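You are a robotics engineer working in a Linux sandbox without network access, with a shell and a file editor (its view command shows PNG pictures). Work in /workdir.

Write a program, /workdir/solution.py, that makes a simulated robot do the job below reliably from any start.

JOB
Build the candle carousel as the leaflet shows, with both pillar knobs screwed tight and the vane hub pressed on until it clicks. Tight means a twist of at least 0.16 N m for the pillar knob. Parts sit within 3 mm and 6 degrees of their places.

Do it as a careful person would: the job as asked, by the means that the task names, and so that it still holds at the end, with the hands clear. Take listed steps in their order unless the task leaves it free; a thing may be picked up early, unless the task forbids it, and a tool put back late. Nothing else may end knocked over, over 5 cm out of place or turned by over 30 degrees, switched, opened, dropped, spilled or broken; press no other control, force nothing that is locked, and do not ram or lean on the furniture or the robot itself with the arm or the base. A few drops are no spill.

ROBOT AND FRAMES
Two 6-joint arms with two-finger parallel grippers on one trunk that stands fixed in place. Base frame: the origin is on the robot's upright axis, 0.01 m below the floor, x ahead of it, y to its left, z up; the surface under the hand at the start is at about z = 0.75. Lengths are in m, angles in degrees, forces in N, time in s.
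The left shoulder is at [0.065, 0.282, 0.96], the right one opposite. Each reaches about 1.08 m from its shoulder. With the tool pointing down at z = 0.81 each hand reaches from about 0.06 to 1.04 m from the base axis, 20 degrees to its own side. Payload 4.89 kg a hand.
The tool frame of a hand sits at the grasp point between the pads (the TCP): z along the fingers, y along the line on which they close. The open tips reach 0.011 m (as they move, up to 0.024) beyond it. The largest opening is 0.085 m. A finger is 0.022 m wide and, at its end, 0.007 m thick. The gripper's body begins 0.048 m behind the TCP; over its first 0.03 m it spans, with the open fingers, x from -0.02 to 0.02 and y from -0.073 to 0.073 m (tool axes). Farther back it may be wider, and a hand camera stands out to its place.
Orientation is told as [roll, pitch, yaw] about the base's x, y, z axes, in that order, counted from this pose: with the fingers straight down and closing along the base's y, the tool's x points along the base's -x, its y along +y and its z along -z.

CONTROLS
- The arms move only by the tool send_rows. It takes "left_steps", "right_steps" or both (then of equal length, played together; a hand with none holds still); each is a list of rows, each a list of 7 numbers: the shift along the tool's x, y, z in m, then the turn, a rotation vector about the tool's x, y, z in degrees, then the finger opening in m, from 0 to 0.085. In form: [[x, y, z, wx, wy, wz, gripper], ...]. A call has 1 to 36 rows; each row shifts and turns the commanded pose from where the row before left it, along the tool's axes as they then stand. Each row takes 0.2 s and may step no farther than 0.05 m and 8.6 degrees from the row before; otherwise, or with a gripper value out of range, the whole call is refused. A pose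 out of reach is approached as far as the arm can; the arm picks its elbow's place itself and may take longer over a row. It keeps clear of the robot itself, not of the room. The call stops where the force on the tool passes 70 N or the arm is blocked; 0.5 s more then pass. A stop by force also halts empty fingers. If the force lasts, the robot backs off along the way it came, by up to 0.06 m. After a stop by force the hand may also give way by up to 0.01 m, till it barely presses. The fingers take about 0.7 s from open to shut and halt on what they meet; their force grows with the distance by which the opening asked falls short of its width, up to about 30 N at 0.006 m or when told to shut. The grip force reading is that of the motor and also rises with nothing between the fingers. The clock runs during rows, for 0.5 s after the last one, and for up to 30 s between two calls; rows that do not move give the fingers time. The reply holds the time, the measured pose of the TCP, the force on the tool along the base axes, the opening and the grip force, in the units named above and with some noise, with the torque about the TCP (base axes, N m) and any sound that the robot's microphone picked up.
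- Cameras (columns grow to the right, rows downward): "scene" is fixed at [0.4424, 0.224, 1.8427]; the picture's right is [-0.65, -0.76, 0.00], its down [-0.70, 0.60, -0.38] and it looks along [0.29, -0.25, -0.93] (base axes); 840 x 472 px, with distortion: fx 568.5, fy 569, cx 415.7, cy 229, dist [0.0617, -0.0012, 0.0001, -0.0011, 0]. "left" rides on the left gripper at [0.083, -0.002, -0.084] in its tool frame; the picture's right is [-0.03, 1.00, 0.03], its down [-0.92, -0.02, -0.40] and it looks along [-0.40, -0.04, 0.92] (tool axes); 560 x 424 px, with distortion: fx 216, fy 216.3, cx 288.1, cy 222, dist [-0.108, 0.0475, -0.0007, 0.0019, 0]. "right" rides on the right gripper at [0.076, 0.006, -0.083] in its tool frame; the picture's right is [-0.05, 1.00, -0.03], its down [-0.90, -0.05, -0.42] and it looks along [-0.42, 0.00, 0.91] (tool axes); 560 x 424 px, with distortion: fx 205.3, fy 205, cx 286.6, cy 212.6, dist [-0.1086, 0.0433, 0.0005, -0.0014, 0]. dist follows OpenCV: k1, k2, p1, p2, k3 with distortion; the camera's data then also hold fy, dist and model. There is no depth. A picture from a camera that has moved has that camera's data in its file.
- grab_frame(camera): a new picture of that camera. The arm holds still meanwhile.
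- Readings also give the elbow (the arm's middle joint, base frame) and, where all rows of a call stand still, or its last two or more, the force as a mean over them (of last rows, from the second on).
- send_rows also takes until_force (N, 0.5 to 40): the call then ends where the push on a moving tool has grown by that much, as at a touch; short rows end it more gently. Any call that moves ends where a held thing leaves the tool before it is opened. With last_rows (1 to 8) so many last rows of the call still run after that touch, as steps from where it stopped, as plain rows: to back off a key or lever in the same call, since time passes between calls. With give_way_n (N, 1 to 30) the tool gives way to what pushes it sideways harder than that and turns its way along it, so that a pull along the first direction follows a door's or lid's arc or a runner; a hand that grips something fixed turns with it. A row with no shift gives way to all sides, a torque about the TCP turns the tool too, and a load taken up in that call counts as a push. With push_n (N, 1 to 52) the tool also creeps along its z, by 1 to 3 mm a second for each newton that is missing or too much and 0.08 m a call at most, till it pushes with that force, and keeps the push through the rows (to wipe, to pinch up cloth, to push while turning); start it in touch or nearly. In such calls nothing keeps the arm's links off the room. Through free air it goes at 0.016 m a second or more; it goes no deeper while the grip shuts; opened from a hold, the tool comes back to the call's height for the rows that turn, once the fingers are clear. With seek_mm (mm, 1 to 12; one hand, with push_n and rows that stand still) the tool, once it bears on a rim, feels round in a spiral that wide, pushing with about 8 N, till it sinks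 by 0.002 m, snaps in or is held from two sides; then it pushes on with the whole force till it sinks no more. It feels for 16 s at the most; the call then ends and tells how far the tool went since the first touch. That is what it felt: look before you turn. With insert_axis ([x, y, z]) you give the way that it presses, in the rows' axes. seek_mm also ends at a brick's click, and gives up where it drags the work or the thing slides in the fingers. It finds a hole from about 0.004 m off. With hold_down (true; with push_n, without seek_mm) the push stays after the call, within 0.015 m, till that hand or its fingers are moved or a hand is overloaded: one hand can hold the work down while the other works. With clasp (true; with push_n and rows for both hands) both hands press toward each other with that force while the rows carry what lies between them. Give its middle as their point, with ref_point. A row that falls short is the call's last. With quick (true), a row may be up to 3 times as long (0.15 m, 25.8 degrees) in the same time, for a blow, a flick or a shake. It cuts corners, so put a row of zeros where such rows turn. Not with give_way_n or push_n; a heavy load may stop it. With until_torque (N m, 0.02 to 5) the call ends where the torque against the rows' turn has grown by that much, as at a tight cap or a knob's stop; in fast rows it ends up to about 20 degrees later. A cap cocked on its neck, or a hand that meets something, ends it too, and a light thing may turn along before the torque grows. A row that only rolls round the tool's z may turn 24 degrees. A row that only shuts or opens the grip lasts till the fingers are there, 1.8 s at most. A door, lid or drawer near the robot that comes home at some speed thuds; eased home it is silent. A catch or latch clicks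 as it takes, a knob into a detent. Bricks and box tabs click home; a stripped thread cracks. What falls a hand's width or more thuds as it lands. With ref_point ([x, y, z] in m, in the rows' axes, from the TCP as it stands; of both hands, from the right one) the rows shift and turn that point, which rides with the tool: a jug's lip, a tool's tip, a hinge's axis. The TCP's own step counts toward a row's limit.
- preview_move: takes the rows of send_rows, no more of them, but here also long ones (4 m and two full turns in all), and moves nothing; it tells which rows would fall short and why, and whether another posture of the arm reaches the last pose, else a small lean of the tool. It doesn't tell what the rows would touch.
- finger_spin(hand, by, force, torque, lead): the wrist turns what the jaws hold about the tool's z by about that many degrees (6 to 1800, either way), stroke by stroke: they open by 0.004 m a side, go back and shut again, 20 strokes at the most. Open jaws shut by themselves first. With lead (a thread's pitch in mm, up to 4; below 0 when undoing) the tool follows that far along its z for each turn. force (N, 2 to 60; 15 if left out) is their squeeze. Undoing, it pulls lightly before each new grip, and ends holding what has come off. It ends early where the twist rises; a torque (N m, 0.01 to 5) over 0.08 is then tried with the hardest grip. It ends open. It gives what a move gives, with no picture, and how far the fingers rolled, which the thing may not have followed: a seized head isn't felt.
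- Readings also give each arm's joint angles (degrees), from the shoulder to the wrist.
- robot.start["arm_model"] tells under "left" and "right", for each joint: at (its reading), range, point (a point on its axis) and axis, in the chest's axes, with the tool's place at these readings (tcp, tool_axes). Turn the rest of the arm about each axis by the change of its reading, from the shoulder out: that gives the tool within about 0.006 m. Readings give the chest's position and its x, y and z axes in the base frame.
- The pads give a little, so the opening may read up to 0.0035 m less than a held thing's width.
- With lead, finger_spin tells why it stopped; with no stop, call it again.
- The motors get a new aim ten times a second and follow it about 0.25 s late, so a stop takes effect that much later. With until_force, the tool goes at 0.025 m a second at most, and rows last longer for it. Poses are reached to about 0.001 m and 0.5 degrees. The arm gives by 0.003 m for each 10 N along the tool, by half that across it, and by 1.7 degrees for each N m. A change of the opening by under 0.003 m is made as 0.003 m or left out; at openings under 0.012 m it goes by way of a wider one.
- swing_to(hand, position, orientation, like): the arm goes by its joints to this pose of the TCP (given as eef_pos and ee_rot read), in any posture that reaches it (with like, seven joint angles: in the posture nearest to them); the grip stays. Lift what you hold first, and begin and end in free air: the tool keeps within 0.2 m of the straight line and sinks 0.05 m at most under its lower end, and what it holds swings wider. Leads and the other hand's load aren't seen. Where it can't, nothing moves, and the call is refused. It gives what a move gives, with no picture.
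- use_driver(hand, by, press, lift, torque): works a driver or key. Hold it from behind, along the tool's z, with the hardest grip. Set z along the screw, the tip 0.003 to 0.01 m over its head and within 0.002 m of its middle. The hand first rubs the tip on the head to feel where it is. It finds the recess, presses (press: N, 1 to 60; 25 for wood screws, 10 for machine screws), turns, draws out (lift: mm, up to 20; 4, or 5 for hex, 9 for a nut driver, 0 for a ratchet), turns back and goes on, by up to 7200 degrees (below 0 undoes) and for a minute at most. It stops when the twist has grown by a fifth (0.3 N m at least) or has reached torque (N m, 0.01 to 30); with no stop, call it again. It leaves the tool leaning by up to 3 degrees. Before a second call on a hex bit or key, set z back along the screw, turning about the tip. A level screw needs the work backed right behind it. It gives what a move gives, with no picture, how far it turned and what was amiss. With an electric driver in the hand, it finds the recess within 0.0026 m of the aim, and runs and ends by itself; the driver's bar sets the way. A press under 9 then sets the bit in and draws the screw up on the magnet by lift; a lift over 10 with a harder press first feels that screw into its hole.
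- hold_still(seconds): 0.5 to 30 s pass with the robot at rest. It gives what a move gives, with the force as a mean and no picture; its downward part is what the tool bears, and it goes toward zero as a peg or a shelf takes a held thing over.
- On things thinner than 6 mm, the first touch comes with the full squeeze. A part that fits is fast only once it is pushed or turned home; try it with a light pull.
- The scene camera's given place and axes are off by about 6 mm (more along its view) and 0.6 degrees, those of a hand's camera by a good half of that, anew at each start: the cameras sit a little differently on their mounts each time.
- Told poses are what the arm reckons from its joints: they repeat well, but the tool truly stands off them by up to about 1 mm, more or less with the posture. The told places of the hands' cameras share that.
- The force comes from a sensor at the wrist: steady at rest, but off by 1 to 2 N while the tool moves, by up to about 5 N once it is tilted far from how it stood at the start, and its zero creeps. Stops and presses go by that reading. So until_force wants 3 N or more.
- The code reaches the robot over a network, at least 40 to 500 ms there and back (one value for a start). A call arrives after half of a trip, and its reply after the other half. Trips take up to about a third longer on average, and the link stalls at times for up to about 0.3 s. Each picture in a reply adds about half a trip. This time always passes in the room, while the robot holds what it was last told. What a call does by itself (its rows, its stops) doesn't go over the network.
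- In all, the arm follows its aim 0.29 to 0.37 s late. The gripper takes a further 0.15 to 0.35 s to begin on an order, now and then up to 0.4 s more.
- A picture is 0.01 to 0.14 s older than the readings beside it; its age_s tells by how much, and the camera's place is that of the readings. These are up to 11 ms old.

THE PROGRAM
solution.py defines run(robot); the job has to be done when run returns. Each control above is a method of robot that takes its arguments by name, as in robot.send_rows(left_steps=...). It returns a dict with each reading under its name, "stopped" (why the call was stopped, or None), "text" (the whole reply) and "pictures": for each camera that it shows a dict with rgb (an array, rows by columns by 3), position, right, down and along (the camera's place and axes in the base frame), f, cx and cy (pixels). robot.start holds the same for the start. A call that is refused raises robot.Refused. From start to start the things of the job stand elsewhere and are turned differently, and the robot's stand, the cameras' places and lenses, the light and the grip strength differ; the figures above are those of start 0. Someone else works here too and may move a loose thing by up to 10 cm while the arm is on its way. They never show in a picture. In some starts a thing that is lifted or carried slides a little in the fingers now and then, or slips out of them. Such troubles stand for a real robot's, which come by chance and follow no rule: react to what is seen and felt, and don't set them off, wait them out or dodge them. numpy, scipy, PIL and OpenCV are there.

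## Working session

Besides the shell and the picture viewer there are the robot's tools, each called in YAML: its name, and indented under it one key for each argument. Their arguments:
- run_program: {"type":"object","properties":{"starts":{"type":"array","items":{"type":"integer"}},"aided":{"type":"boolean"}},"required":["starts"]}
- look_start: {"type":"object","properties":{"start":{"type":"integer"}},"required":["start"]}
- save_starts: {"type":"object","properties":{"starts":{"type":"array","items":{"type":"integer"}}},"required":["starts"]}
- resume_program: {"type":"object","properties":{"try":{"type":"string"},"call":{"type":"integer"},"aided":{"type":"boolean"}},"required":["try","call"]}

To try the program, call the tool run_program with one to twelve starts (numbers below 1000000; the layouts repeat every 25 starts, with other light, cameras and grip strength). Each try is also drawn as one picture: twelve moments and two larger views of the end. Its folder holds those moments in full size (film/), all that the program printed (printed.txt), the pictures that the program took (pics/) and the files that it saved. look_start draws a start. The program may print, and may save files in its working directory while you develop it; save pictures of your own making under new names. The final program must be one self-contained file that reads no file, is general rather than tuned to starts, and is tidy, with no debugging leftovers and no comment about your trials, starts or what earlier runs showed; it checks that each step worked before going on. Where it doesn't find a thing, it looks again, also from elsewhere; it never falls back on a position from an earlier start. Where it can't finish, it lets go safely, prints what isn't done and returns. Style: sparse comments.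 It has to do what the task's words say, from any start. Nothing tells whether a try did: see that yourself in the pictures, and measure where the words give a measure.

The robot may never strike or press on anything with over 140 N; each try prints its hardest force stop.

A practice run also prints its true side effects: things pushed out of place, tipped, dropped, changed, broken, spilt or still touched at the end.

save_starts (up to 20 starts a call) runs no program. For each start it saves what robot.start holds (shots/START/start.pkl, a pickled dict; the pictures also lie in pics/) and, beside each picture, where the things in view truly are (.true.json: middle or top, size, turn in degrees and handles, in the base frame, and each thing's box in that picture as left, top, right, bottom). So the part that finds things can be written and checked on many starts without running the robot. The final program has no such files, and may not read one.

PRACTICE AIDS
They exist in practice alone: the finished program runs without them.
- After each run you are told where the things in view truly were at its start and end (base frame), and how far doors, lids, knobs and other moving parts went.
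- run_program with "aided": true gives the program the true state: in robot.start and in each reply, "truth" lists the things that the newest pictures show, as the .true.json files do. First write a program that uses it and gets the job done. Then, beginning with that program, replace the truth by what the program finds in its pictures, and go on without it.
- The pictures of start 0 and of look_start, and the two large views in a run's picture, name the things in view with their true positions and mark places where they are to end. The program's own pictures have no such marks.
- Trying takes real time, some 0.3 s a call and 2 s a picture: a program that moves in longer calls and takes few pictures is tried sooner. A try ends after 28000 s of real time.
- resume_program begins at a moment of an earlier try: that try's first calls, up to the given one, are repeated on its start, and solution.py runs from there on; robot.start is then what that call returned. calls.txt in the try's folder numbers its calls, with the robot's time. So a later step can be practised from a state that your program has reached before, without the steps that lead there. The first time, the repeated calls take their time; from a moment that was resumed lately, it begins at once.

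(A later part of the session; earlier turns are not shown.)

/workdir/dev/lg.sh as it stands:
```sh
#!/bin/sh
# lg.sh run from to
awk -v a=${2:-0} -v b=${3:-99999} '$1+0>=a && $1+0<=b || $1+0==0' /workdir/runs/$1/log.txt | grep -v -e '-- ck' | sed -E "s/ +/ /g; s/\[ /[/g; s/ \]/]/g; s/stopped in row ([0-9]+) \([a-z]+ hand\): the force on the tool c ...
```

```bash
cd /workdir; for s in 126 128 129 132 137 139; do echo == $s; sh dev/lg.sh 047_start$s | grep -E "DROP|found|PICK|SET|##" | grep -v -e Looking -e "let fall" | awk '/DROP/{p=1;k=$3} p&&($0~k||/##/)' | cut -c1-110 | sed -E 's/\.[0-9]+//g; s/ tool//; s/ cost//'; done
```

```text
== 126
120 DROP tree [894 -223 935]
131 found tree [894 -222 758] [0 0 0] err[-  -1] 
131 PICK tree right [894 -222 758] [0 -35 75] 3 final 
168 PICK tree right [647 -118 738] [0 -25 15] 1 final 
227 DROP snowman [970 -283 955]
236 found snowman [980 -342 747] [6 86 -7] err[-1  -] tilt 86/86
236 ## FAILED snowman there is no way to grip the snowman
249 DROP pillar [896 -382 820]
261 found pillar [901 -383 749] [0 0 0] err[ 1 -] 
261 PICK pillar right [901 -383 749] [0 -35 -45] 1 final 
298 PICK pillar right [910 -428 749] [0 -35 -15] 1 final 
348 DROP crossbar [730 -79 936]
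360 found crossbar [731 -81 737] [0 0 94] err[-  -] 
360 PICK crossbar right [731 -81 737] [0 0 94] 1 final 
423 DROP knob [790 -336 937]
434 found knob [790 -335 737] [0 0 0] -
434 PICK knob right [790 -335 737] [0 0 45] 1 final 
461 PICK knob right [858 -421 737] [0 0 -15] 1 final 
503 DROP hub [838 -472 910]
514 found hub [837 -471 738] [0 0 -21] -
514 PICK hub right [837 -471 738] [0 0 -6]  final 
550 ## The carousel is built.
== 128
142 DROP tree [775 -4 938]
195 ## FAILED tree a tree is nowhere to be seen
207 DROP snowman [854 -381 790]
224 found snowman [854 -382 739] [0 0 0] err[ - ] 
224 PICK snowman right [854 -382 739] [0 -25 0] 1 final 
243 ## Trying again: the snowman could not be lined up.
243 SET snowman [750 -238 739]
263 found snowman [741 -277 749] [-78 81 117] err[ - -] tilt 88/88
263 ## FAILED snowman there is no way to grip the snowman
278 DROP pillar [947 -131 852]
293 found pillar [805 -160 750] [-90 62 -57] err[ - ] tilt 90/90
293 PICK pillar right [941 -180 751] [0 -35 0] 1 final 
325 ## FAILED pillar there is no way to grip the pillar
325 ## Stopped, as there is no way to grip the pillar. Not done: pillar, crossbar, knob, hub.
== 129
160 DROP tree [755 51 794]
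176 found tree [755 49 742] [0 0 0] err[ - ] 
176 PICK tree right [755 49 742] [0 -35 90] 2 final 
209 PICK tree left [935 223 742] [0 -25 ] 2 final 
271 DROP snowman [972 -2 923]
283 found snowman [1107 -138 754] [-81 86 45] err[ - -] tilt 89/87
283 ## FAILED snowman there is no way to grip the snowman
298 DROP pillar [900 70 816]
348 found pillar [623 554 752] [-60 79 -121] err[-  3] tilt 84/90
348 PICK pillar right [911 26 754] [0 -35 14] 1 final 
392 ## Trying again: something has been moved.
431 found pillar [679 457 753] [-90 89 29] err[-  -] tilt 90/90
431 ## FAILED pillar there is no way to grip the pillar
431 ## Stopped, as there is no way to grip the pillar. Not done: pillar, crossbar, knob, hub.
== 132
88 DROP tree [645 -379 909]
102 found tree [664 -399 762] [-155 80 138] err[- 1 -] tilt 98/98
102 PICK tree right [670 -671 748] [0 -25 15] 2 final 
130 ## FAILED tree there is no way to grip the tree
156 DROP snowman [612 -417 976]
167 found snowman [600 -584 759] [-78 83 -20] err[-  1] tilt 88/88
167 ## FAILED snowman there is no way to grip the snowman
179 DROP pillar [765 -459 826]
191 found pillar [766 -458 760] [0 0 0] err[-  1] 
191 PICK pillar right [766 -458 760] [0 -35 -75] 1 final 
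224 PICK pillar right [760 -503 760] [0 -35 -15] 2 final 
293 DROP crossbar [671 -224 1016]
304 found crossbar [647 -253 748] [0 0 72] err[  1] 
304 PICK crossbar right [647 -253 748] [0 12 72] 2 final 
371 DROP knob [762 -426 909]
385 found knob [762 -427 748] [0 0 0] -
385 PICK knob right [762 -427 748] [0 0 75] 1 final 
418 PICK knob right [507 -498 748] [0 0 -44] 1 final 
463 DROP hub [629 -709 869]
475 found hub [630 -708 748] [0 0 -2] -
475 PICK hub right [630 -708 748] [0 0 -32]  final 
507 ## The carousel is built.
== 137
95 DROP tree [654 -486 941]
109 found tree [654 -485 741] [0 0 0] err[-  ] 
109 PICK tree right [654 -485 741] [0 -35 -15] 2 final 
143 PICK tree left [1025 -22 741] [0 -45 -14] 4 
155 SET tree [688 -57 741]
174 PICK tree right [688 -57 741] [0 -25 15] 2 final 
234 DROP snowman [787 -401 920]
248 found snowman [785 -415 751] [82 74 -14] err[  0] tilt 87/88
248 ## FAILED snowman there is no way to grip the snowman
265 DROP pillar [839 -141 957]
278 found pillar [854 -164 778] [-151 81 133] err[-  ] tilt 97/97
278 PICK pillar right [867 -321 753] [0 -35 ] 1 final 
313 PICK pillar right [854 -164 778] [0 42 -75] 2 final 
364 DROP crossbar [647 -156 941]
375 found crossbar [728 -183 758] [-18 -9 87] err[  -] tilt 20/20
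375 PICK crossbar right [728 -183 758] [-19 -20 91]  final 
420 DROP knob [759 -388 890]
432 found knob [758 -388 741] [0 0 0] -
432 PICK knob right [758 -388 741] [0 0 -15]  final 
462 PICK knob right [1037 -472 741] [0 -25 ] 1 
472 SET knob [738 -467 741]
479 PICK knob right [739 -467 741] [0 0 -15]  final 
529 DROP hub [755 -294 915]
541 found hub [756 -293 757] [0 - -16] -
541 PICK hub right [756 -293 757] [- - -1]  final 
578 ## The carousel is built.
== 139
127 DROP tree [874 -105 938]
139 found tree [954 64 753] [-158 82 173] err[1  1] tilt 97/98
139 PICK tree right [671 -455 738] [0 -25 -15] 2 final 
172 ## FAILED tree there is no way to grip the tree
200 DROP snowman [731 -345 825]
212 found snowman [731 -358 749] [-75 80 169] err[  ] tilt 87/88
212 ## FAILED snowman there is no way to grip the snowman
226 DROP pillar [927 -269 911]
237 found pillar [819 -203 749] [65 73 35] err[  1] tilt 83/97
237 PICK pillar right [903 -322 750] [0 -35 -] 1 final 
275 PICK pillar right [819 -203 749] [15 17 -25] 3 final 
326 DROP crossbar [641 -52 923]
381 ## FAILED crossbar a crossbar is nowhere to be seen
381 ## Stopped, as a crossbar is nowhere to be seen. Not done: crossbar, knob, hub.
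```

```bash
cd /workdir && wc -l src/*.py && cat src/07_plan.py
```

```text
   102 src/01_geom.py
   106 src/02_shapes.py
    96 src/03_parts.py
   227 src/04_vision.py
   298 src/05_find.py
   207 src/06_arm.py
   273 src/07_plan.py
   328 src/08_work.py
   499 src/09_build.py
  2136 total


# ---------------------------------------------------------------- planning

class Grasp:
    """A tool pose in a thing's axes. The pads meet `depth` behind their tips and reach down to `floor`.

    They may come `askew` to a square bar, which they then turn square as they shut.
    """

    def __init__(self, width, depth, tilt, floor=0.0, at=(0, 0, 0), turn=np.eye(4), play=14, askew=0,
                 cost=0.0, final=True):
        corner = np.clip(11 - depth, 0, 4) * np.sign(tilt)
        below = depth * math.cos(tilt * DEG) + (11 - abs(corner)) * math.sin(abs(tilt) * DEG)
        at = np.array([*at[:2], max(at[2], floor + below) if floor else at[2]])
        self.pad = np.array([corner * MM, 0, tip_reach(width * MM) - depth * MM])
        self.hold = frame(at * MM) @ turn @ tool_pose((0, 0, 0), 0, tilt * DEG) @ frame(-self.pad)
        self.take = turned(self.hold, X * askew * DEG, at * MM)
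        self.width, self.wide, self.final = width * MM, (width + play + abs(askew) / 7) * MM, final
        self.cost = cost + (tilt / 45) ** 2 + 0.15 * max(0, 14 - play) + (askew / 30) ** 2


def all_grasps(kind):
    for tilt, play in itertools.product((0, 12, 25, 35, 45, 55, 65, 78), (14, 8)):
        for tilt in {tilt, -tilt}:
            grasp = functools.partial(Grasp, tilt=tilt, play=play)
            if kind == "tealight":
                yield grasp(38, 7, floor=8.3, final=abs(tilt) < 30)
                yield grasp(38, 8, floor=3, final=False)
            elif kind == "turntable":
                yield grasp(14, 10, at=Z * 98)
                yield grasp(14, 14, at=Z * 85)
                yield grasp(14, 9, at=Z * 70, cost=0.5)
                yield grasp(5.6, 7, at=Z * 135, cost=1.5, play=play + 8)
            elif kind == "tree":
                yield grasp(24.8, 11, floor=3, at=Z * 18, final=abs(tilt) > 20)
                yield grasp(21, 6, at=Z * 31, cost=2, play=play + 4, final=False)
            elif kind == "snowman":
                yield grasp(24.2, 12, at=Z * 24, final=abs(tilt) > 20)
            elif kind == "pillar":
                yield grasp(21, 16, at=Z * 80)
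                yield grasp(21, 14, at=Z * 56)
                yield grasp(21, 9, at=Z * 70, cost=0.5)
            elif kind == "crossbar":
                for x in (0, -40, 40, -70, 70):
                    yield grasp(24.4, 7, floor=2.6, at=X * x, cost=abs(x) / 30, final=abs(tilt) < 20 and not x)
                for roll in (-110, -90, -70, 70, 90, 110):
                    yield grasp(14, 3, at=Z * 6, turn=frame(turn=X * roll * DEG), play=play + 6, final=False)
            elif kind == "knob":
                yield grasp(25.4, 9, floor=2.6, final=tilt == 0)
            elif kind == "hub":
                yield grasp(14, 9, floor=16.4, final=tilt == 0)
            elif kind == "base" and abs(tilt) < 50 and play > 10:
                yield from (grasp(18, 8, floor=24.3, turn=turn) for turn in spins(180, 15))
            elif kind == "rack" and abs(tilt) < 50:
                yield from (grasp(48, 8, floor=10, at=Y * y, turn=frame(turn=Z * 90 * DEG), cost=abs(y) / 100)
                            for y in range(-88, 89, 22))
            elif kind == "vane" and abs(tilt) < 60:
                grasp = functools.partial(grasp, play=play / 2 + 4)
                for flip in spins(360, 180):
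                    for floor, cost in ((2, 0), (3, 0.2), (4, 1)):
                        yield grasp(11.8, 6, floor=floor, at=X * 14, turn=flip, cost=cost, final=abs(tilt) < 40)
                    angles = itertools.product(range(0, 360, 90), np.arange(-37.5, 38, 7.5))
                    for roll, askew in angles if play < 10 and abs(tilt) < 40 else []:
                        for depth in (3.5, 1)[:1 + (abs(askew) < 20)]:
                            yield grasp(11.8, depth, at=(18, 0, 5.9), turn=frame(turn=X * roll * DEG) @ flip,
                                        askew=askew, cost=4.5 - depth, final=depth > 1 and not roll)
                    for roll in (180, 165) * (not tilt):
                        turn = frame(turn=X * roll * DEG) @ frame(Y * 8 * MM, Z * 90 * DEG) @ flip
                        yield grasp(7.8, 3, at=-Z * 6.5, turn=turn, cost=1, final=False)


@functools.cache
def grasps(kind, arm):
    """The grasps in which only the pads come near the thing, the best first."""
    found = []
    for grasp in all_grasps(kind):
        stations = [(grasp.hold, grasp.width)] + [(backed(grasp.take, by), grasp.wide) for by in (0, 0.03, 0.06)]
        gaps = [arm.hand(grip).gaps(apply(inverse(pose), SHAPES[kind].cloud))[2:].min() for pose, grip in stations]
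        if min(gaps) > (4 if kind == "base" else 1) * MM:
            found.append(grasp)
    return sorted(found, key=lambda grasp: grasp.cost)


@functools.cache
def symmetries(kind):
    return [np.eye(4)] if kind == "vane" else spins(360, 180 if kind in ("crossbar", "base", "rack") else 15)


def backed(pose, by=0.06):
    return pose @ frame(-Z * by)


def cheapest(options):
    return min((option for option in options if option and option[0] < math.inf),
               key=lambda option: option[0], default=None)


Move = collections.namedtuple("Move", "cost arm thing grasp take hold goal")
NEEDED = np.array([0.4, 0.4] + [1, 3, 3, 3] * 2 + [3, 5, 5, 8, 8]) * MM
TRANSIT = 16 * MM


class Space:
    """The table and the things on it as obstacles."""

    def __init__(self, scene, without=(), shunned=()):
        self.height, self.shunned = scene.height, shunned
        self.points = np.vstack([[[0, 0, -9]]] + [apply(t.pose, t.shape.cloud)
                                                  for t in scene.things if t not in without and not t.lost])
        self.tree = cKDTree(self.points)

    def gaps(self, arm, pose, opening):
        """The room round each box of the hand and, last, round the links."""
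        hand = arm.hand(opening)
        near = self.points[self.tree.query_ball_point(apply(pose, (0.015, 0, -0.06)), 0.125, return_sorted=False)]
        lowest = apply(pose, hand.corners)[..., 2].min(1)
        boxes = np.minimum(hand.gaps(apply(inverse(pose), near)), lowest - self.height)
        balls = arm.forward(arm.joints(pose, strict=False))[1][9:]
        links = np.minimum(self.tree.query(balls[:, :3], distance_upper_bound=0.1)[0], balls[:, 2] - self.height)
        return np.append(boxes, (links - balls[:, 3]).min())

    def room(self, arm, pose, grip=None):
        """The room round the arm with what it holds, at this opening or the present one."""
        room = self.gaps(arm, pose, grip or arm.opening).min()
        if arm.held:
            load = apply(pose @ arm.held.local, arm.held.shape.cloud[::2])
            room = min(room, load[:, 2].min() - self.height, self.tree.query(load, distance_upper_bound=0.03)[0].min())
        return room

    def cost(self, arm, pose, grasp, rise, limit):
        """How awkward it is to open or shut here, with the thing coming or going from `rise` above."""
        angles = []
        for end in (pose, shifted(pose, Z * rise), backed(pose)):
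            angles.append(arm.joints(end))
            if angles[-1] is None or abs(angles[-1][5]) > 160 * DEG:
                return math.inf
        angles = np.array(angles) / DEG
        cost = strain = (ramp(angles[:, 2].min(), 32, 14) + ramp(abs(angles[0, 4] - 90), 35, 70)
                         + abs(angles[0, 5]) / 600 + 2 * ramp(pose[1, 3] * arm.mirror[1], 0.2, 0.4)
                         + sum(np.less(gap(pose, other), (0.012, 12 * DEG)).all() for other in self.shunned))
        stations = [(backed(pose, by), grasp.wide) for by in (0, 0.02, 0.04, 0.06)]
        stations += [(shifted(pose, Z * by), grasp.width) for by in np.linspace(0, rise, 2 + int(rise / 0.03))]
        gaps = math.inf
        for station in stations:
            if cost >= limit or (gaps := np.minimum(gaps, self.gaps(arm, *station) - NEEDED)).min() < 0:
                return math.inf
            cost = strain + 0.6 * (ramp(gaps, 0.01, 0) ** 2).sum()
        return cost

    def easiest(self, arm, kind, grasp, hold, poses, rise, limit=math.inf):
        """(cost, pose) among these poses of a thing and their like, for the tool pose `hold` in its axes."""
        best = None
        for pose, spin in itertools.product(poses, symmetries(kind)):
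            if (cost := self.cost(arm, pose @ spin @ hold, grasp, rise, limit)) < limit:
                best, limit = (cost, pose @ spin), cost
        return best

    def move(self, arms, thing, start, lift, goals, rise, final, limit=math.inf):
        """The best way to take a thing at `start` and bring it to one of the goals, or None."""
        best, level = None, start
        if len(symmetries(thing.kind)) > 2 and lean(start) > 20 * DEG:
            level = start @ frame(turn=Z * heading(start[2, :3]))
        options = [(grasp, arm) for arm in arms for grasp in grasps(thing.kind, arm) if grasp.final or not final]
        for grasp, arm in sorted(options, key=lambda option: option[0].cost):
            left = limit - grasp.cost
            take = left > 0 and self.easiest(arm, thing.kind, grasp, grasp.take, [level], lift, left)
            put = take and (self.easiest(arm, thing.kind, grasp, grasp.hold, goals, rise, left - take[0])
                            if goals else (0, take[1]))
            if put:
                spin, limit = inverse(start) @ take[1], grasp.cost + take[0] + put[0]
                best = Move(limit, arm, thing, grasp, spin @ grasp.take, spin @ grasp.hold, put[1] @ inverse(spin))
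        return best

    def grip(self, arms, thing):
        """The best way to take a thing and put it back, or None."""
        return self.move(arms, thing, thing.pose, thing.sunk, None, 0, False)

    def covers(self, thing):
        points = apply(inverse(thing.pose), self.points[self.tree.query_ball_point(thing.middle, 0.1)])
        points = points[~thing.shape.contains(points, 2 * MM)]
        return any(thing.shape.contains(points - thing.pose[2, :3] * by * MM, 2 * MM).any() for by in range(4, 40, 4))

    def ladder(self, arm, pose, balls, grip=None):
        """Poses that lead from this one up into the open, round whatever is in the way."""
        inward = unit((arm.root - pose[:3, 3]) * (1, 1, 0))
        axes = np.array([Z, inward, np.cross(Z, inward)]) * 0.02
        queue, seen, highest = [(0, (0, 0, 0), [], 0)], {(0, 0, 0)}, [pose]
        while queue and len(seen) < 600 and highest[-1][2, 3] < self.height + 0.36:
            _, cell, rungs, needed = heapq.heappop(queue)
            rung = shifted(pose, cell @ axes)
            if rungs and (arm.joints(rung) is None or not apart(arm, [rung], balls)):
                continue
            room = self.room(arm, rung, grip)
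            if rungs and min(room, self.room(arm, between(rungs[-1], rung, 0.5), grip)) < needed:
                continue
            if rung[2, 3] > highest[-1][2, 3]:
                highest = rungs + [rung]
            for step in itertools.product((0, 1), (-1, 0, 1), (-1, 0, 1)):
                up, back, side = after = tuple(np.add(cell, step))
                if after not in seen:
                    seen.add(after)
                    rank = 0.3 * (abs(side) + abs(back)) - 0.28 * back - up
                    heapq.heappush(queue, (rank, after, rungs + [rung], min(room - MM, 9 * MM)))
        return highest

    def route(self, arm, goal, lowest, balls, grip=None):
        """Legs of poses up, across and down to the goal, clear of the things and of the other arm's balls."""
        def clear(a, b):
            poses = [a] + arm.glide(a, b, 0.025)
            return (all(self.room(arm, pose, grip) > TRANSIT for pose in [b] + poses[::3] + poses[1::3] + poses[2::3])
                    and apart(arm, poses, balls))

        def corners(rungs):
            ways = unit(np.diff([rung[:3, 3] for rung in rungs], axis=0))
            return [rung for k, rung in enumerate(rungs[1:]) if k + 1 == len(ways) or ways[k] @ ways[k + 1] < 0.999]

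        def nearer(pose):
            place = arm.root + unit((pose[:3, 3] - arm.root) * (1, 1, 0)) * 0.62
            return shifted(pose, (*place[:2], self.height + 0.33) - pose[:3, 3])

        balls = balls - np.outer(np.maximum(0, 0.023 - distances(arm, arm.aim, balls)), (0, 0, 0, 1))
        ladders = self.ladder(arm, arm.aim, balls), self.ladder(arm, goal, balls, grip)
        for detour, level in itertools.product(range(3), np.arange(lowest, 0.4, 0.03) + self.height):
            up, down = (rungs[:1 + sum(rung[2, 3] < level for rung in rungs)] for rungs in ladders)
            stops = [up[-1], *([], [nearer(up[-1]), nearer(down[-1])], [arm.rest])[detour], down[-1]]
            if all(arm.joints(b) is not None and clear(a, b) for a, b in zip(stops, stops[1:])):
                return [corners(up)] + [[stop] for stop in stops[1:]] + [corners(down[::-1])]
        return None


def distances(arm, pose, balls):
    own = arm.body(pose)
    return (cdist(own[:, :3], balls[:, :3]) - own[:, 3:] - balls[:, 3]).min(0)


def apart(arm, poses, balls, margin=0.02):
    return all(distances(arm, pose, balls).min() > margin for pose in poses)


def outlooks(arm, point, slopes, distances):
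    """(tool pose, line of sight) from which the hand's camera looks past the fingers at a point."""
    for yaw, slope, flipped in itertools.product(np.arange(0, 360, 20) * DEG, np.radians(slopes), (0, 1)):
        pose = tool_pose((0, 0, 0), *((yaw + math.pi, slope - 92 * DEG) if flipped else (yaw, 75 * DEG - slope)))
        for distance in distances:
            sight = polar(math.cos(slope), yaw, -math.sin(slope)) * distance
            outlook = shifted(pose, point - sight - apply(pose, arm.lens[:3, 3]))
            if arm.joints(outlook) is not None:
                yield outlook, sight


class Floor:
    """The table from above: the room round each spot of the part that is known to be table."""

    CELL = 5 * MM

    def __init__(self, outline, obstacles):
        self.low = outline.min(0) - 0.15
        size = tuple(self.cells(outline.max(0) + 0.15))
        table = cv2.fillConvexPoly(np.zeros(size, np.uint8), cv2.convexHull(self.cells(outline)[:, ::-1].copy()), 1)
        self.spots = np.argwhere(table[::2, ::2]) * 2 * self.CELL + self.low
        cells = self.cells(obstacles[:, :2])
        free = np.ones(size, np.uint8)
        free[tuple(cells[((cells >= 0) & (cells < size)).all(1)].T)] = 0
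        self.map = cv2.distanceTransform(free, cv2.DIST_L2, 5) * self.CELL * table

    def cells(self, places):
        return ((places - self.low) / self.CELL).round().astype(np.int32)

    def room(self, footprint):
        """For each spot, the room round these points when they are laid on it."""
        footprint = footprint[thin(footprint[:, :2], 8 * MM), :2]
        return self.map[tuple(self.cells(self.spots[:, None] + footprint).T)].min(0)
```

```bash
cd /workdir && cat src/08_work.py
```

```text
# ---------------------------------------------------------------- handling

SURVEY = [(0.70, -0.50, 0, 0), (0.88, -0.52, 0, 20), (0.84, -0.42, 90, 25), (0.88, -0.25, 10, 20),
          (0.82, -0.28, -90, 10), (0.85, -0.05, 30, 20), (0.70, -0.08, 0, -5), (0.68, -0.25, 165, 0)]
LEAFLET = ["tealight", "turntable", "tree", "snowman", "pillar", "crossbar", "knob", "hub", "vane"]
HOVER = 18 * MM
RACK_LEEWAY = 40 * MM
# A tealight's foil cup gives way under the full squeeze.
NARROWEST = {"tealight": 34 * MM}


class Worker:
    """Moves the arms about the table and keeps track of the things on it."""

    def __init__(self, robot):
        self.robot, self.scene = robot, Scene()
        self.arms = [Arm(robot, side) for side in ("right", "left")]
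        self.main, self.table = self.arms[0], None
        self.start_afresh()

    def start_afresh(self):
        self.shunned, self.reserved = [], np.zeros((0, 3))
        for thing in self.scene.things:
            thing.alarms = 0

    def other(self, arm):
        return self.arms[arm is self.arms[0]]

    def the(self, kind):
        return self.scene.all(kind)[0]

    def space(self, *without):
        return Space(self.scene, without, self.shunned)

    def holder(self):
        return next((arm for arm in self.arms if arm.held), None)

    def go(self, arm, stops):
        poses = [pose for a, b in zip([arm.aim] + stops, stops) for pose in arm.glide(a, b)]
        if poses and (not arm.follow(poses) or gap(arm.pose, stops[-1])[0] > 8 * MM):
            arm.follow([arm.aim] * 3)
            if gap(arm.pose, stops[-1])[0] > 8 * MM:
                arm.aim = arm.pose
                raise Trouble(f"the {arm.side} arm did not arrive")
        arm.aim = between(arm.aim, arm.pose, 0.5 * bool(poses))

    def drive(self, arm, legs, grip=None):
        """Follows a route. The fingers take their new opening up in the open."""
        for leg in legs:
            self.go(arm, leg)
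            if grip and grip != arm.grip:
                arm.set_grip(grip)

    def travel(self, arm, goal, then=(), grip=None):
        """Brings the tool to the goal. The other arm makes way, also for the poses that will follow."""
        other, space = self.other(arm), self.space(arm.held)
        lowest = 0.21 * any(t.lost for t in self.scene.things)
        balls = other.body(other.aim)
        legs = apart(arm, [goal, *then], balls) and space.route(arm, goal, lowest, balls, grip)
        if not legs and gap(other.aim, other.rest)[0] > 0.01:
            self.drive(other, self.space(other.held).route(other, other.rest, lowest, arm.body(arm.aim)) or [])
            balls = other.body(other.aim)
            legs = apart(arm, [goal, *then], balls) and space.route(arm, goal, lowest, balls, grip)
        if not legs:
            raise Trouble(f"no free way for the {arm.side} arm")
        self.drive(arm, legs, grip)

    def look(self, arm):
        other = self.other(arm)
        hands = [(a.hand(a.opening).shape, a.pose) for a in self.arms]
        return View(arm.picture(), arm, hands, other.body(other.pose)[:ARM_BALLS])

    def audit(self, view):
        """Marks the loose things that should show in this view and don't."""
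        for thing in self.scene.things:
            distance, above = norm(view.eye - thing.middle), view.eye[2] - thing.middle[2]
            if not (thing.parent or thing.alarms or thing.kind == "leaflet") and distance < min(0.4, above / 0.4):
                others, before = [t for t in self.scene.things if t is not thing], thing.pose
                points = apply(before, thing.shape.skin[thing.shape.lit(before)[:24]])
                if view.unblocked(points, others).mean() > 0.8 and rating(thing, [view], others) < 0.2:
                    thing.lost |= not self.confirm(thing, [view])
                    if gap(before, thing.pose)[0] < 5 * MM:
                        thing.pose = before

    def confirm(self, thing, views):
        """Fits a resting thing anew. Returns whether it is there."""
        before, things = thing.pose, self.scene.things
        turn = 5 * (len(symmetries(thing.kind)) < 3 or thing.kind == "hub" or lean(before) > 20 * DEG)
        if refine(thing, views, freedom(3, 0, 0, turn), things) > 0.6:
            return True
        if rating(thing, views, things) > 0.55 * SURE.get(thing.kind, 0.48):
            return True
        thing.pose = before
        return False

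    def photograph(self, turn=0.0):
        views = []
        for arm in self.arms:
            goals = [tool_pose(np.array([x, y, 1.0]) * arm.mirror, (yaw - turn) * DEG * arm.mirror[1], tilt * DEG)
                     for x, y, yaw, tilt in SURVEY]
            for goal in goals + [arm.rest]:
                grip = None if arm.held else WIDE
                if self.table is None:
                    self.drive(arm, [[goal]], grip)
                elif arm.joints(goal) is not None and self.space(arm.held).room(arm, goal, grip) > TRANSIT:
                    with contextlib.suppress(Trouble):
                        self.travel(arm, goal, grip=grip)
                if goal is not arm.rest:
                    views.append(self.look(arm))
        return views

    def survey(self):
        scene, views = self.scene, []
        for arm in self.arms:
            self.go(arm, [arm.rest])
        for turn in (0, 35, 70):
            views += self.photograph(turn)
            scene.survey(views)
            missing = [kind for kind in ["base", *LEAFLET] if len(scene.all(kind)) < KIT[kind]]
            if not missing:
                break
        else:
            raise Unfinished("not found: " + ", ".join(missing))
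        self.table = np.vstack([apply(t.pose, t.shape.cloud) if t.kind in TOPS else t.middle
                                for t in scene.things if t.kind != "leaflet"])[:, :2]
        self.main = min(self.arms, key=lambda arm: norm(self.the("turntable").place - arm.root))
        rise = self.feel_table() - scene.height
        if abs(rise) < 6 * MM:
            scene.height += rise
            for thing in scene.things:
                thing.pose = shifted(thing.pose, Z * rise)
        scene.calibrate(views, (3, 2, 2), 1e-6)
        for thing in scene.things:
            tilt = 4 * (lean(thing.pose) > DEG or thing.kind == "vane")
            refine(thing, best_views(thing, views, 5), freedom(2, tilt / 2, tilt, 2), scene.things, reaches=(3, 2, 2))

    def feel_table(self):
        arm, space = self.other(self.main), self.space()
        floor = Floor(self.table, space.points)
        distance = norm(floor.spots - arm.root[:2], axis=1)
        spot = floor.spots[(np.minimum(floor.room(np.zeros((1, 3))), 0.06) - abs(distance - 0.78) / 5).argmax()]
        place = np.array([*spot, self.scene.height + tip_reach(0.02) + 0.03])
        self.travel(arm, tool_pose(place, heading(place - arm.root)), grip=0.02)
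        arm.shift(-Z * 0.02, until_force=5)
        arm.shift(-Z * 0.02, MM, until_force=3)
        height = arm.pose[2, 3] - tip_reach(arm.grip)
        arm.shift(Z * 0.03)
        return height

    def peer(self, point, views, count):
        """These views and more of a point, each from a new side."""
        if not count:
            return views
        sights = [unit(point - view.eye) for view in views]
        options = []
        for arm in self.arms:
            for pose, sight in outlooks(arm, point, (45, 60, 75), (0.3, 0.36, 0.42)):
                if not arm.held and pose[2, 3] > self.scene.height + 0.2:
                    novelty = min([0.8] + [norm(unit(sight) - s) for s in sights])
                    options.append((6 * norm(sight) - 3 * novelty + arm.effort(pose), arm, pose))
        space = self.space()
        for _, arm, pose in sorted(options, key=lambda option: option[0]):
            if space.room(arm, pose, WIDE) > TRANSIT:
                with contextlib.suppress(Trouble):
                    self.travel(arm, pose, grip=WIDE)
                    break
        else:
            raise Trouble("there is no free place to look from")
        return self.peer(point, views + [self.look(arm)], count - 1)

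    def find_lost(self):
        scene = self.scene
        for thing in [t for t in scene.things if t.lost]:
            print(f"Looking for the {thing.kind}.")
            point = np.array([*thing.middle[:2], scene.height])
            views, region = [], (point - 0.22, point + 0.22)
            for count in (3, 2, 0):
                views = self.peer(point, views, count)
                if not count:
                    views, region = views + self.photograph(), TABLE
                known = Scene(scene.height, [t for t in scene.things if not t.lost and not t.rides(thing)])
                found = known.search(thing.kind, 1, views, region, [thing.pose], 0.72)
                if found and (found[0].rating > SURE.get(thing.kind, 0.48) * (0.7 + count / 10)):
                    thing.alarms += norm(found[0].middle - thing.middle) < 4 * MM
                    flipped = thing.kind == "base" and found[0].pose[:3, 0] @ thing.pose[:3, 0] < 0
                    thing.pose, thing.lost = found[0].pose @ frame(turn=Z * math.pi * flipped), False
                    break
            else:
                raise Unfinished(f"a {thing.kind} is nowhere to be seen")

    def pick(self, move):
        arm, thing, grasp = move.arm, move.thing, move.grasp
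        if thing.kind in TOPS:
            self.travel(self.other(arm), self.other(arm).rest)
        self.shunned.append(thing.pose @ move.take)
        self.travel(arm, backed(thing.pose @ move.take), [thing.pose @ move.take], grasp.wide)
        empty = arm.force[2]
        for far, near in ((0.06, 0.02), (0.02, 0)):
            view = self.look(arm)
            thing.lost = not self.confirm(thing, [view]) and not thing.alarms
            self.audit(view)
            if any(t.lost for t in self.scene.things):
                self.shunned.pop()
                arm.move(backed(arm.aim, 0.06 - far))
                raise Trouble("something has been moved")
            goal = thing.pose @ move.take
            arm.move(backed(goal, far))
            if not arm.move(backed(goal, near), until_force=6) and gap(arm.pose, goal)[0] > 2.5 * MM:
                arm.move(backed(goal))
                thing.lost = True
                raise Trouble(f"the fingers met something beside the {thing.kind}")
        if not arm.stopped:
            arm.trim(grasp.pad, apply(goal, grasp.pad))
        arm.set_grip(NARROWEST.get(thing.kind, 0))
        if not (arm.gripping and -6 * MM < arm.opening - grasp.width < (2 if grasp.final else 6) * MM):
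            arm.set_grip(grasp.wide)
            arm.move(backed(goal))
            thing.lost, thing.fumbles = True, thing.fumbles + 1
            raise Trouble(f"the {thing.kind} was not gripped properly")
        thing.attach(arm)
        arm.held, arm.grasp, arm.hold = thing, grasp, move.hold
        arm.misses = thing.alarms = thing.fumbles = 0
        thing.rejected = False
        arm.settle()
        self.lift(arm, empty)
        self.shunned.pop()

    def lift(self, arm, empty):
        """Draws the thing in hand out of its place, but nothing else with it."""
        thing, start = arm.held, arm.aim
        if thing.kind in TOPS:
            return arm.shift(Z * thing.sunk, 0.008)
        for _ in range(3):
            free = arm.move(shifted(start, Z * thing.sunk), 0.008, until_force=4)
            if empty - arm.force[2] > 3:
                break
            if free:
                return True
        arm.move(start, 2 * MM)
        self.release(arm)
        thing.lost = True
        raise Trouble(f"the {thing.kind} is stuck")

    def release(self, arm):
        thing, grasp = arm.let_go(), arm.grasp
        arm.set_grip(arm.opening + min(8 * MM, grasp.wide - grasp.width))
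        for back in (0.06, 0.04, 0.02):
            if arm.joints(backed(arm.aim, back)) is not None:
                arm.move(backed(arm.aim, back), 0.012)
                break

    def set_down(self, arm, goal):
        thing = arm.held
        pose = goal @ inverse(thing.local)
        if thing.kind in TOPS:
            end = shifted(pose, Z * thing.sunk)
            turns = arm.glide(arm.aim, end, 0.008, 3 * DEG)
            places = np.linspace(arm.aim[:3, 3], end[:3, 3], len(turns) + 1)[1:]
            if not arm.follow([shifted(turn, place - turn[:3, 3]) for turn, place in zip(turns, places)]):
                raise Trouble(f"the {thing.kind} met something")
        else:
            self.travel(arm, shifted(pose, Z * HOVER), [pose])
        arm.move(shifted(pose, -Z * 1.5 * MM), 2 * MM, until_force=3.5 + 3 * (thing.kind == "base"))
        self.release(arm)
        thing.pose, thing.sunk = goal, min(thing.sunk, HOVER)
        thing.lost = not self.confirm(thing, [self.look(arm)]) or thing.kind == "crossbar" and lean(goal) > DEG

    def spots(self, thing, space):
        """(rank, pose) in which the thing could wait on the table, in easy reach of both arms."""
        floor = Floor(self.table, np.vstack([space.points, self.reserved]))
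        rests = LYING.get(thing.kind, [np.eye(4)])
        if thing.kind == "crossbar" and lean(thing.pose) > 30 * DEG:
            rests = [resting("crossbar", math.copysign(40, thing.pose[2, 1]))]
        reach = np.array([norm(floor.spots - arm.root[:2], axis=1) for arm in self.arms])
        wanted = [self.main, self.holder() or min(self.arms, key=lambda arm: norm(thing.place - arm.root))]
        costs = sum(ramp(reach[self.arms.index(arm)], 0.74, 1.14) * 8 for arm in wanted)
        costs += norm(floor.spots - thing.place[:2], axis=1)
        long, used = thing.kind in ("vane", "crossbar", "turntable"), np.zeros((len(rests), len(costs)))
        for (rank, rest), spin in itertools.product(enumerate(rests), spins(360, 30) if long else [np.eye(4)] * 4):
            rest = spin @ shifted(rest, apply(rest, thing.shape.middle) * (-1, -1, 0))
            room = floor.room(apply(rest, thing.shape.cloud))
            best = (costs + used[rank] + 2 * ramp(room, 0.06, 0.01) + 9 * (room < 0.012)).argmin()
            if room[best] >= 0.012:
                yield rank, shifted(rest, (*floor.spots[best], self.scene.height))
            used[rank] += (0.15 if long else 2) * (norm(floor.spots - floor.spots[best], axis=1) < 0.05)

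    def blockers(self, thing):
        """The fewest loose things that must give way before this one can be gripped, and that grip."""
        loose = [t for t in self.scene.things if t.kind in (*LEAFLET, "rack") and not t.parent and t is not thing]
        move = self.space(thing, *loose).grip(self.arms, thing)
        if not move:
            raise Unfinished(f"there is no way to grip the {thing.kind}")
        for other in sorted(loose, key=lambda t: -t.shape.radius):
            rest = [t for t in loose if t is not other]
            space = self.space(thing, *rest)
            if space.cost(move.arm, thing.pose @ move.take, move.grasp, thing.sunk, math.inf) < math.inf:
                loose = rest
            elif instead := space.grip(self.arms, thing):
                loose, move = rest, instead
        return loose, move

    def shift_rack(self, rack, thing, ignored):
        """Moves a rack aside, by as little as lets the fingers at a thing beside it."""
        space, before, options = self.space(rack), rack.pose, []
        riders = [t for t in self.scene.things if t.kind in LEAFLET and t.place[2] > rack.place[2] + 18 * MM
                  and rack.shape.contains(apply(inverse(before), [t.place - Z * 12 * MM]))[0]]
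        around = apply(inverse(before), self.space(rack, *riders).points)
        crowding = rack.shape.contains(around, 3 * MM).sum()
        for radius, angle in itertools.product((20 * MM, 32 * MM), np.arange(0, 360, 30) * DEG):
            way = polar(radius, angle)
            bumps = max(rack.shape.contains(around - way * share, 3 * MM).sum() for share in (0.5, 1))
            rack.pose = before @ frame(way)
            if norm(rack.strayed + way) < RACK_LEEWAY and bumps <= crowding:
                move = self.space(thing, *ignored).grip(self.arms, thing)
                options.append(move and (move.cost + 30 * radius + bumps / 10, way))
        rack.pose = before
        best, move = cheapest(options), space.grip(self.arms, rack)
        if not (best and move):
            return False
        self.pick(move)
        rack.strayed = rack.strayed + best[1]
        for rider in riders:
            rider.pose = shifted(rider.pose, before[:3, :3] @ best[1])
        self.set_down(move.arm, before @ frame(best[1]))
        thing.lost = True
        return True
```

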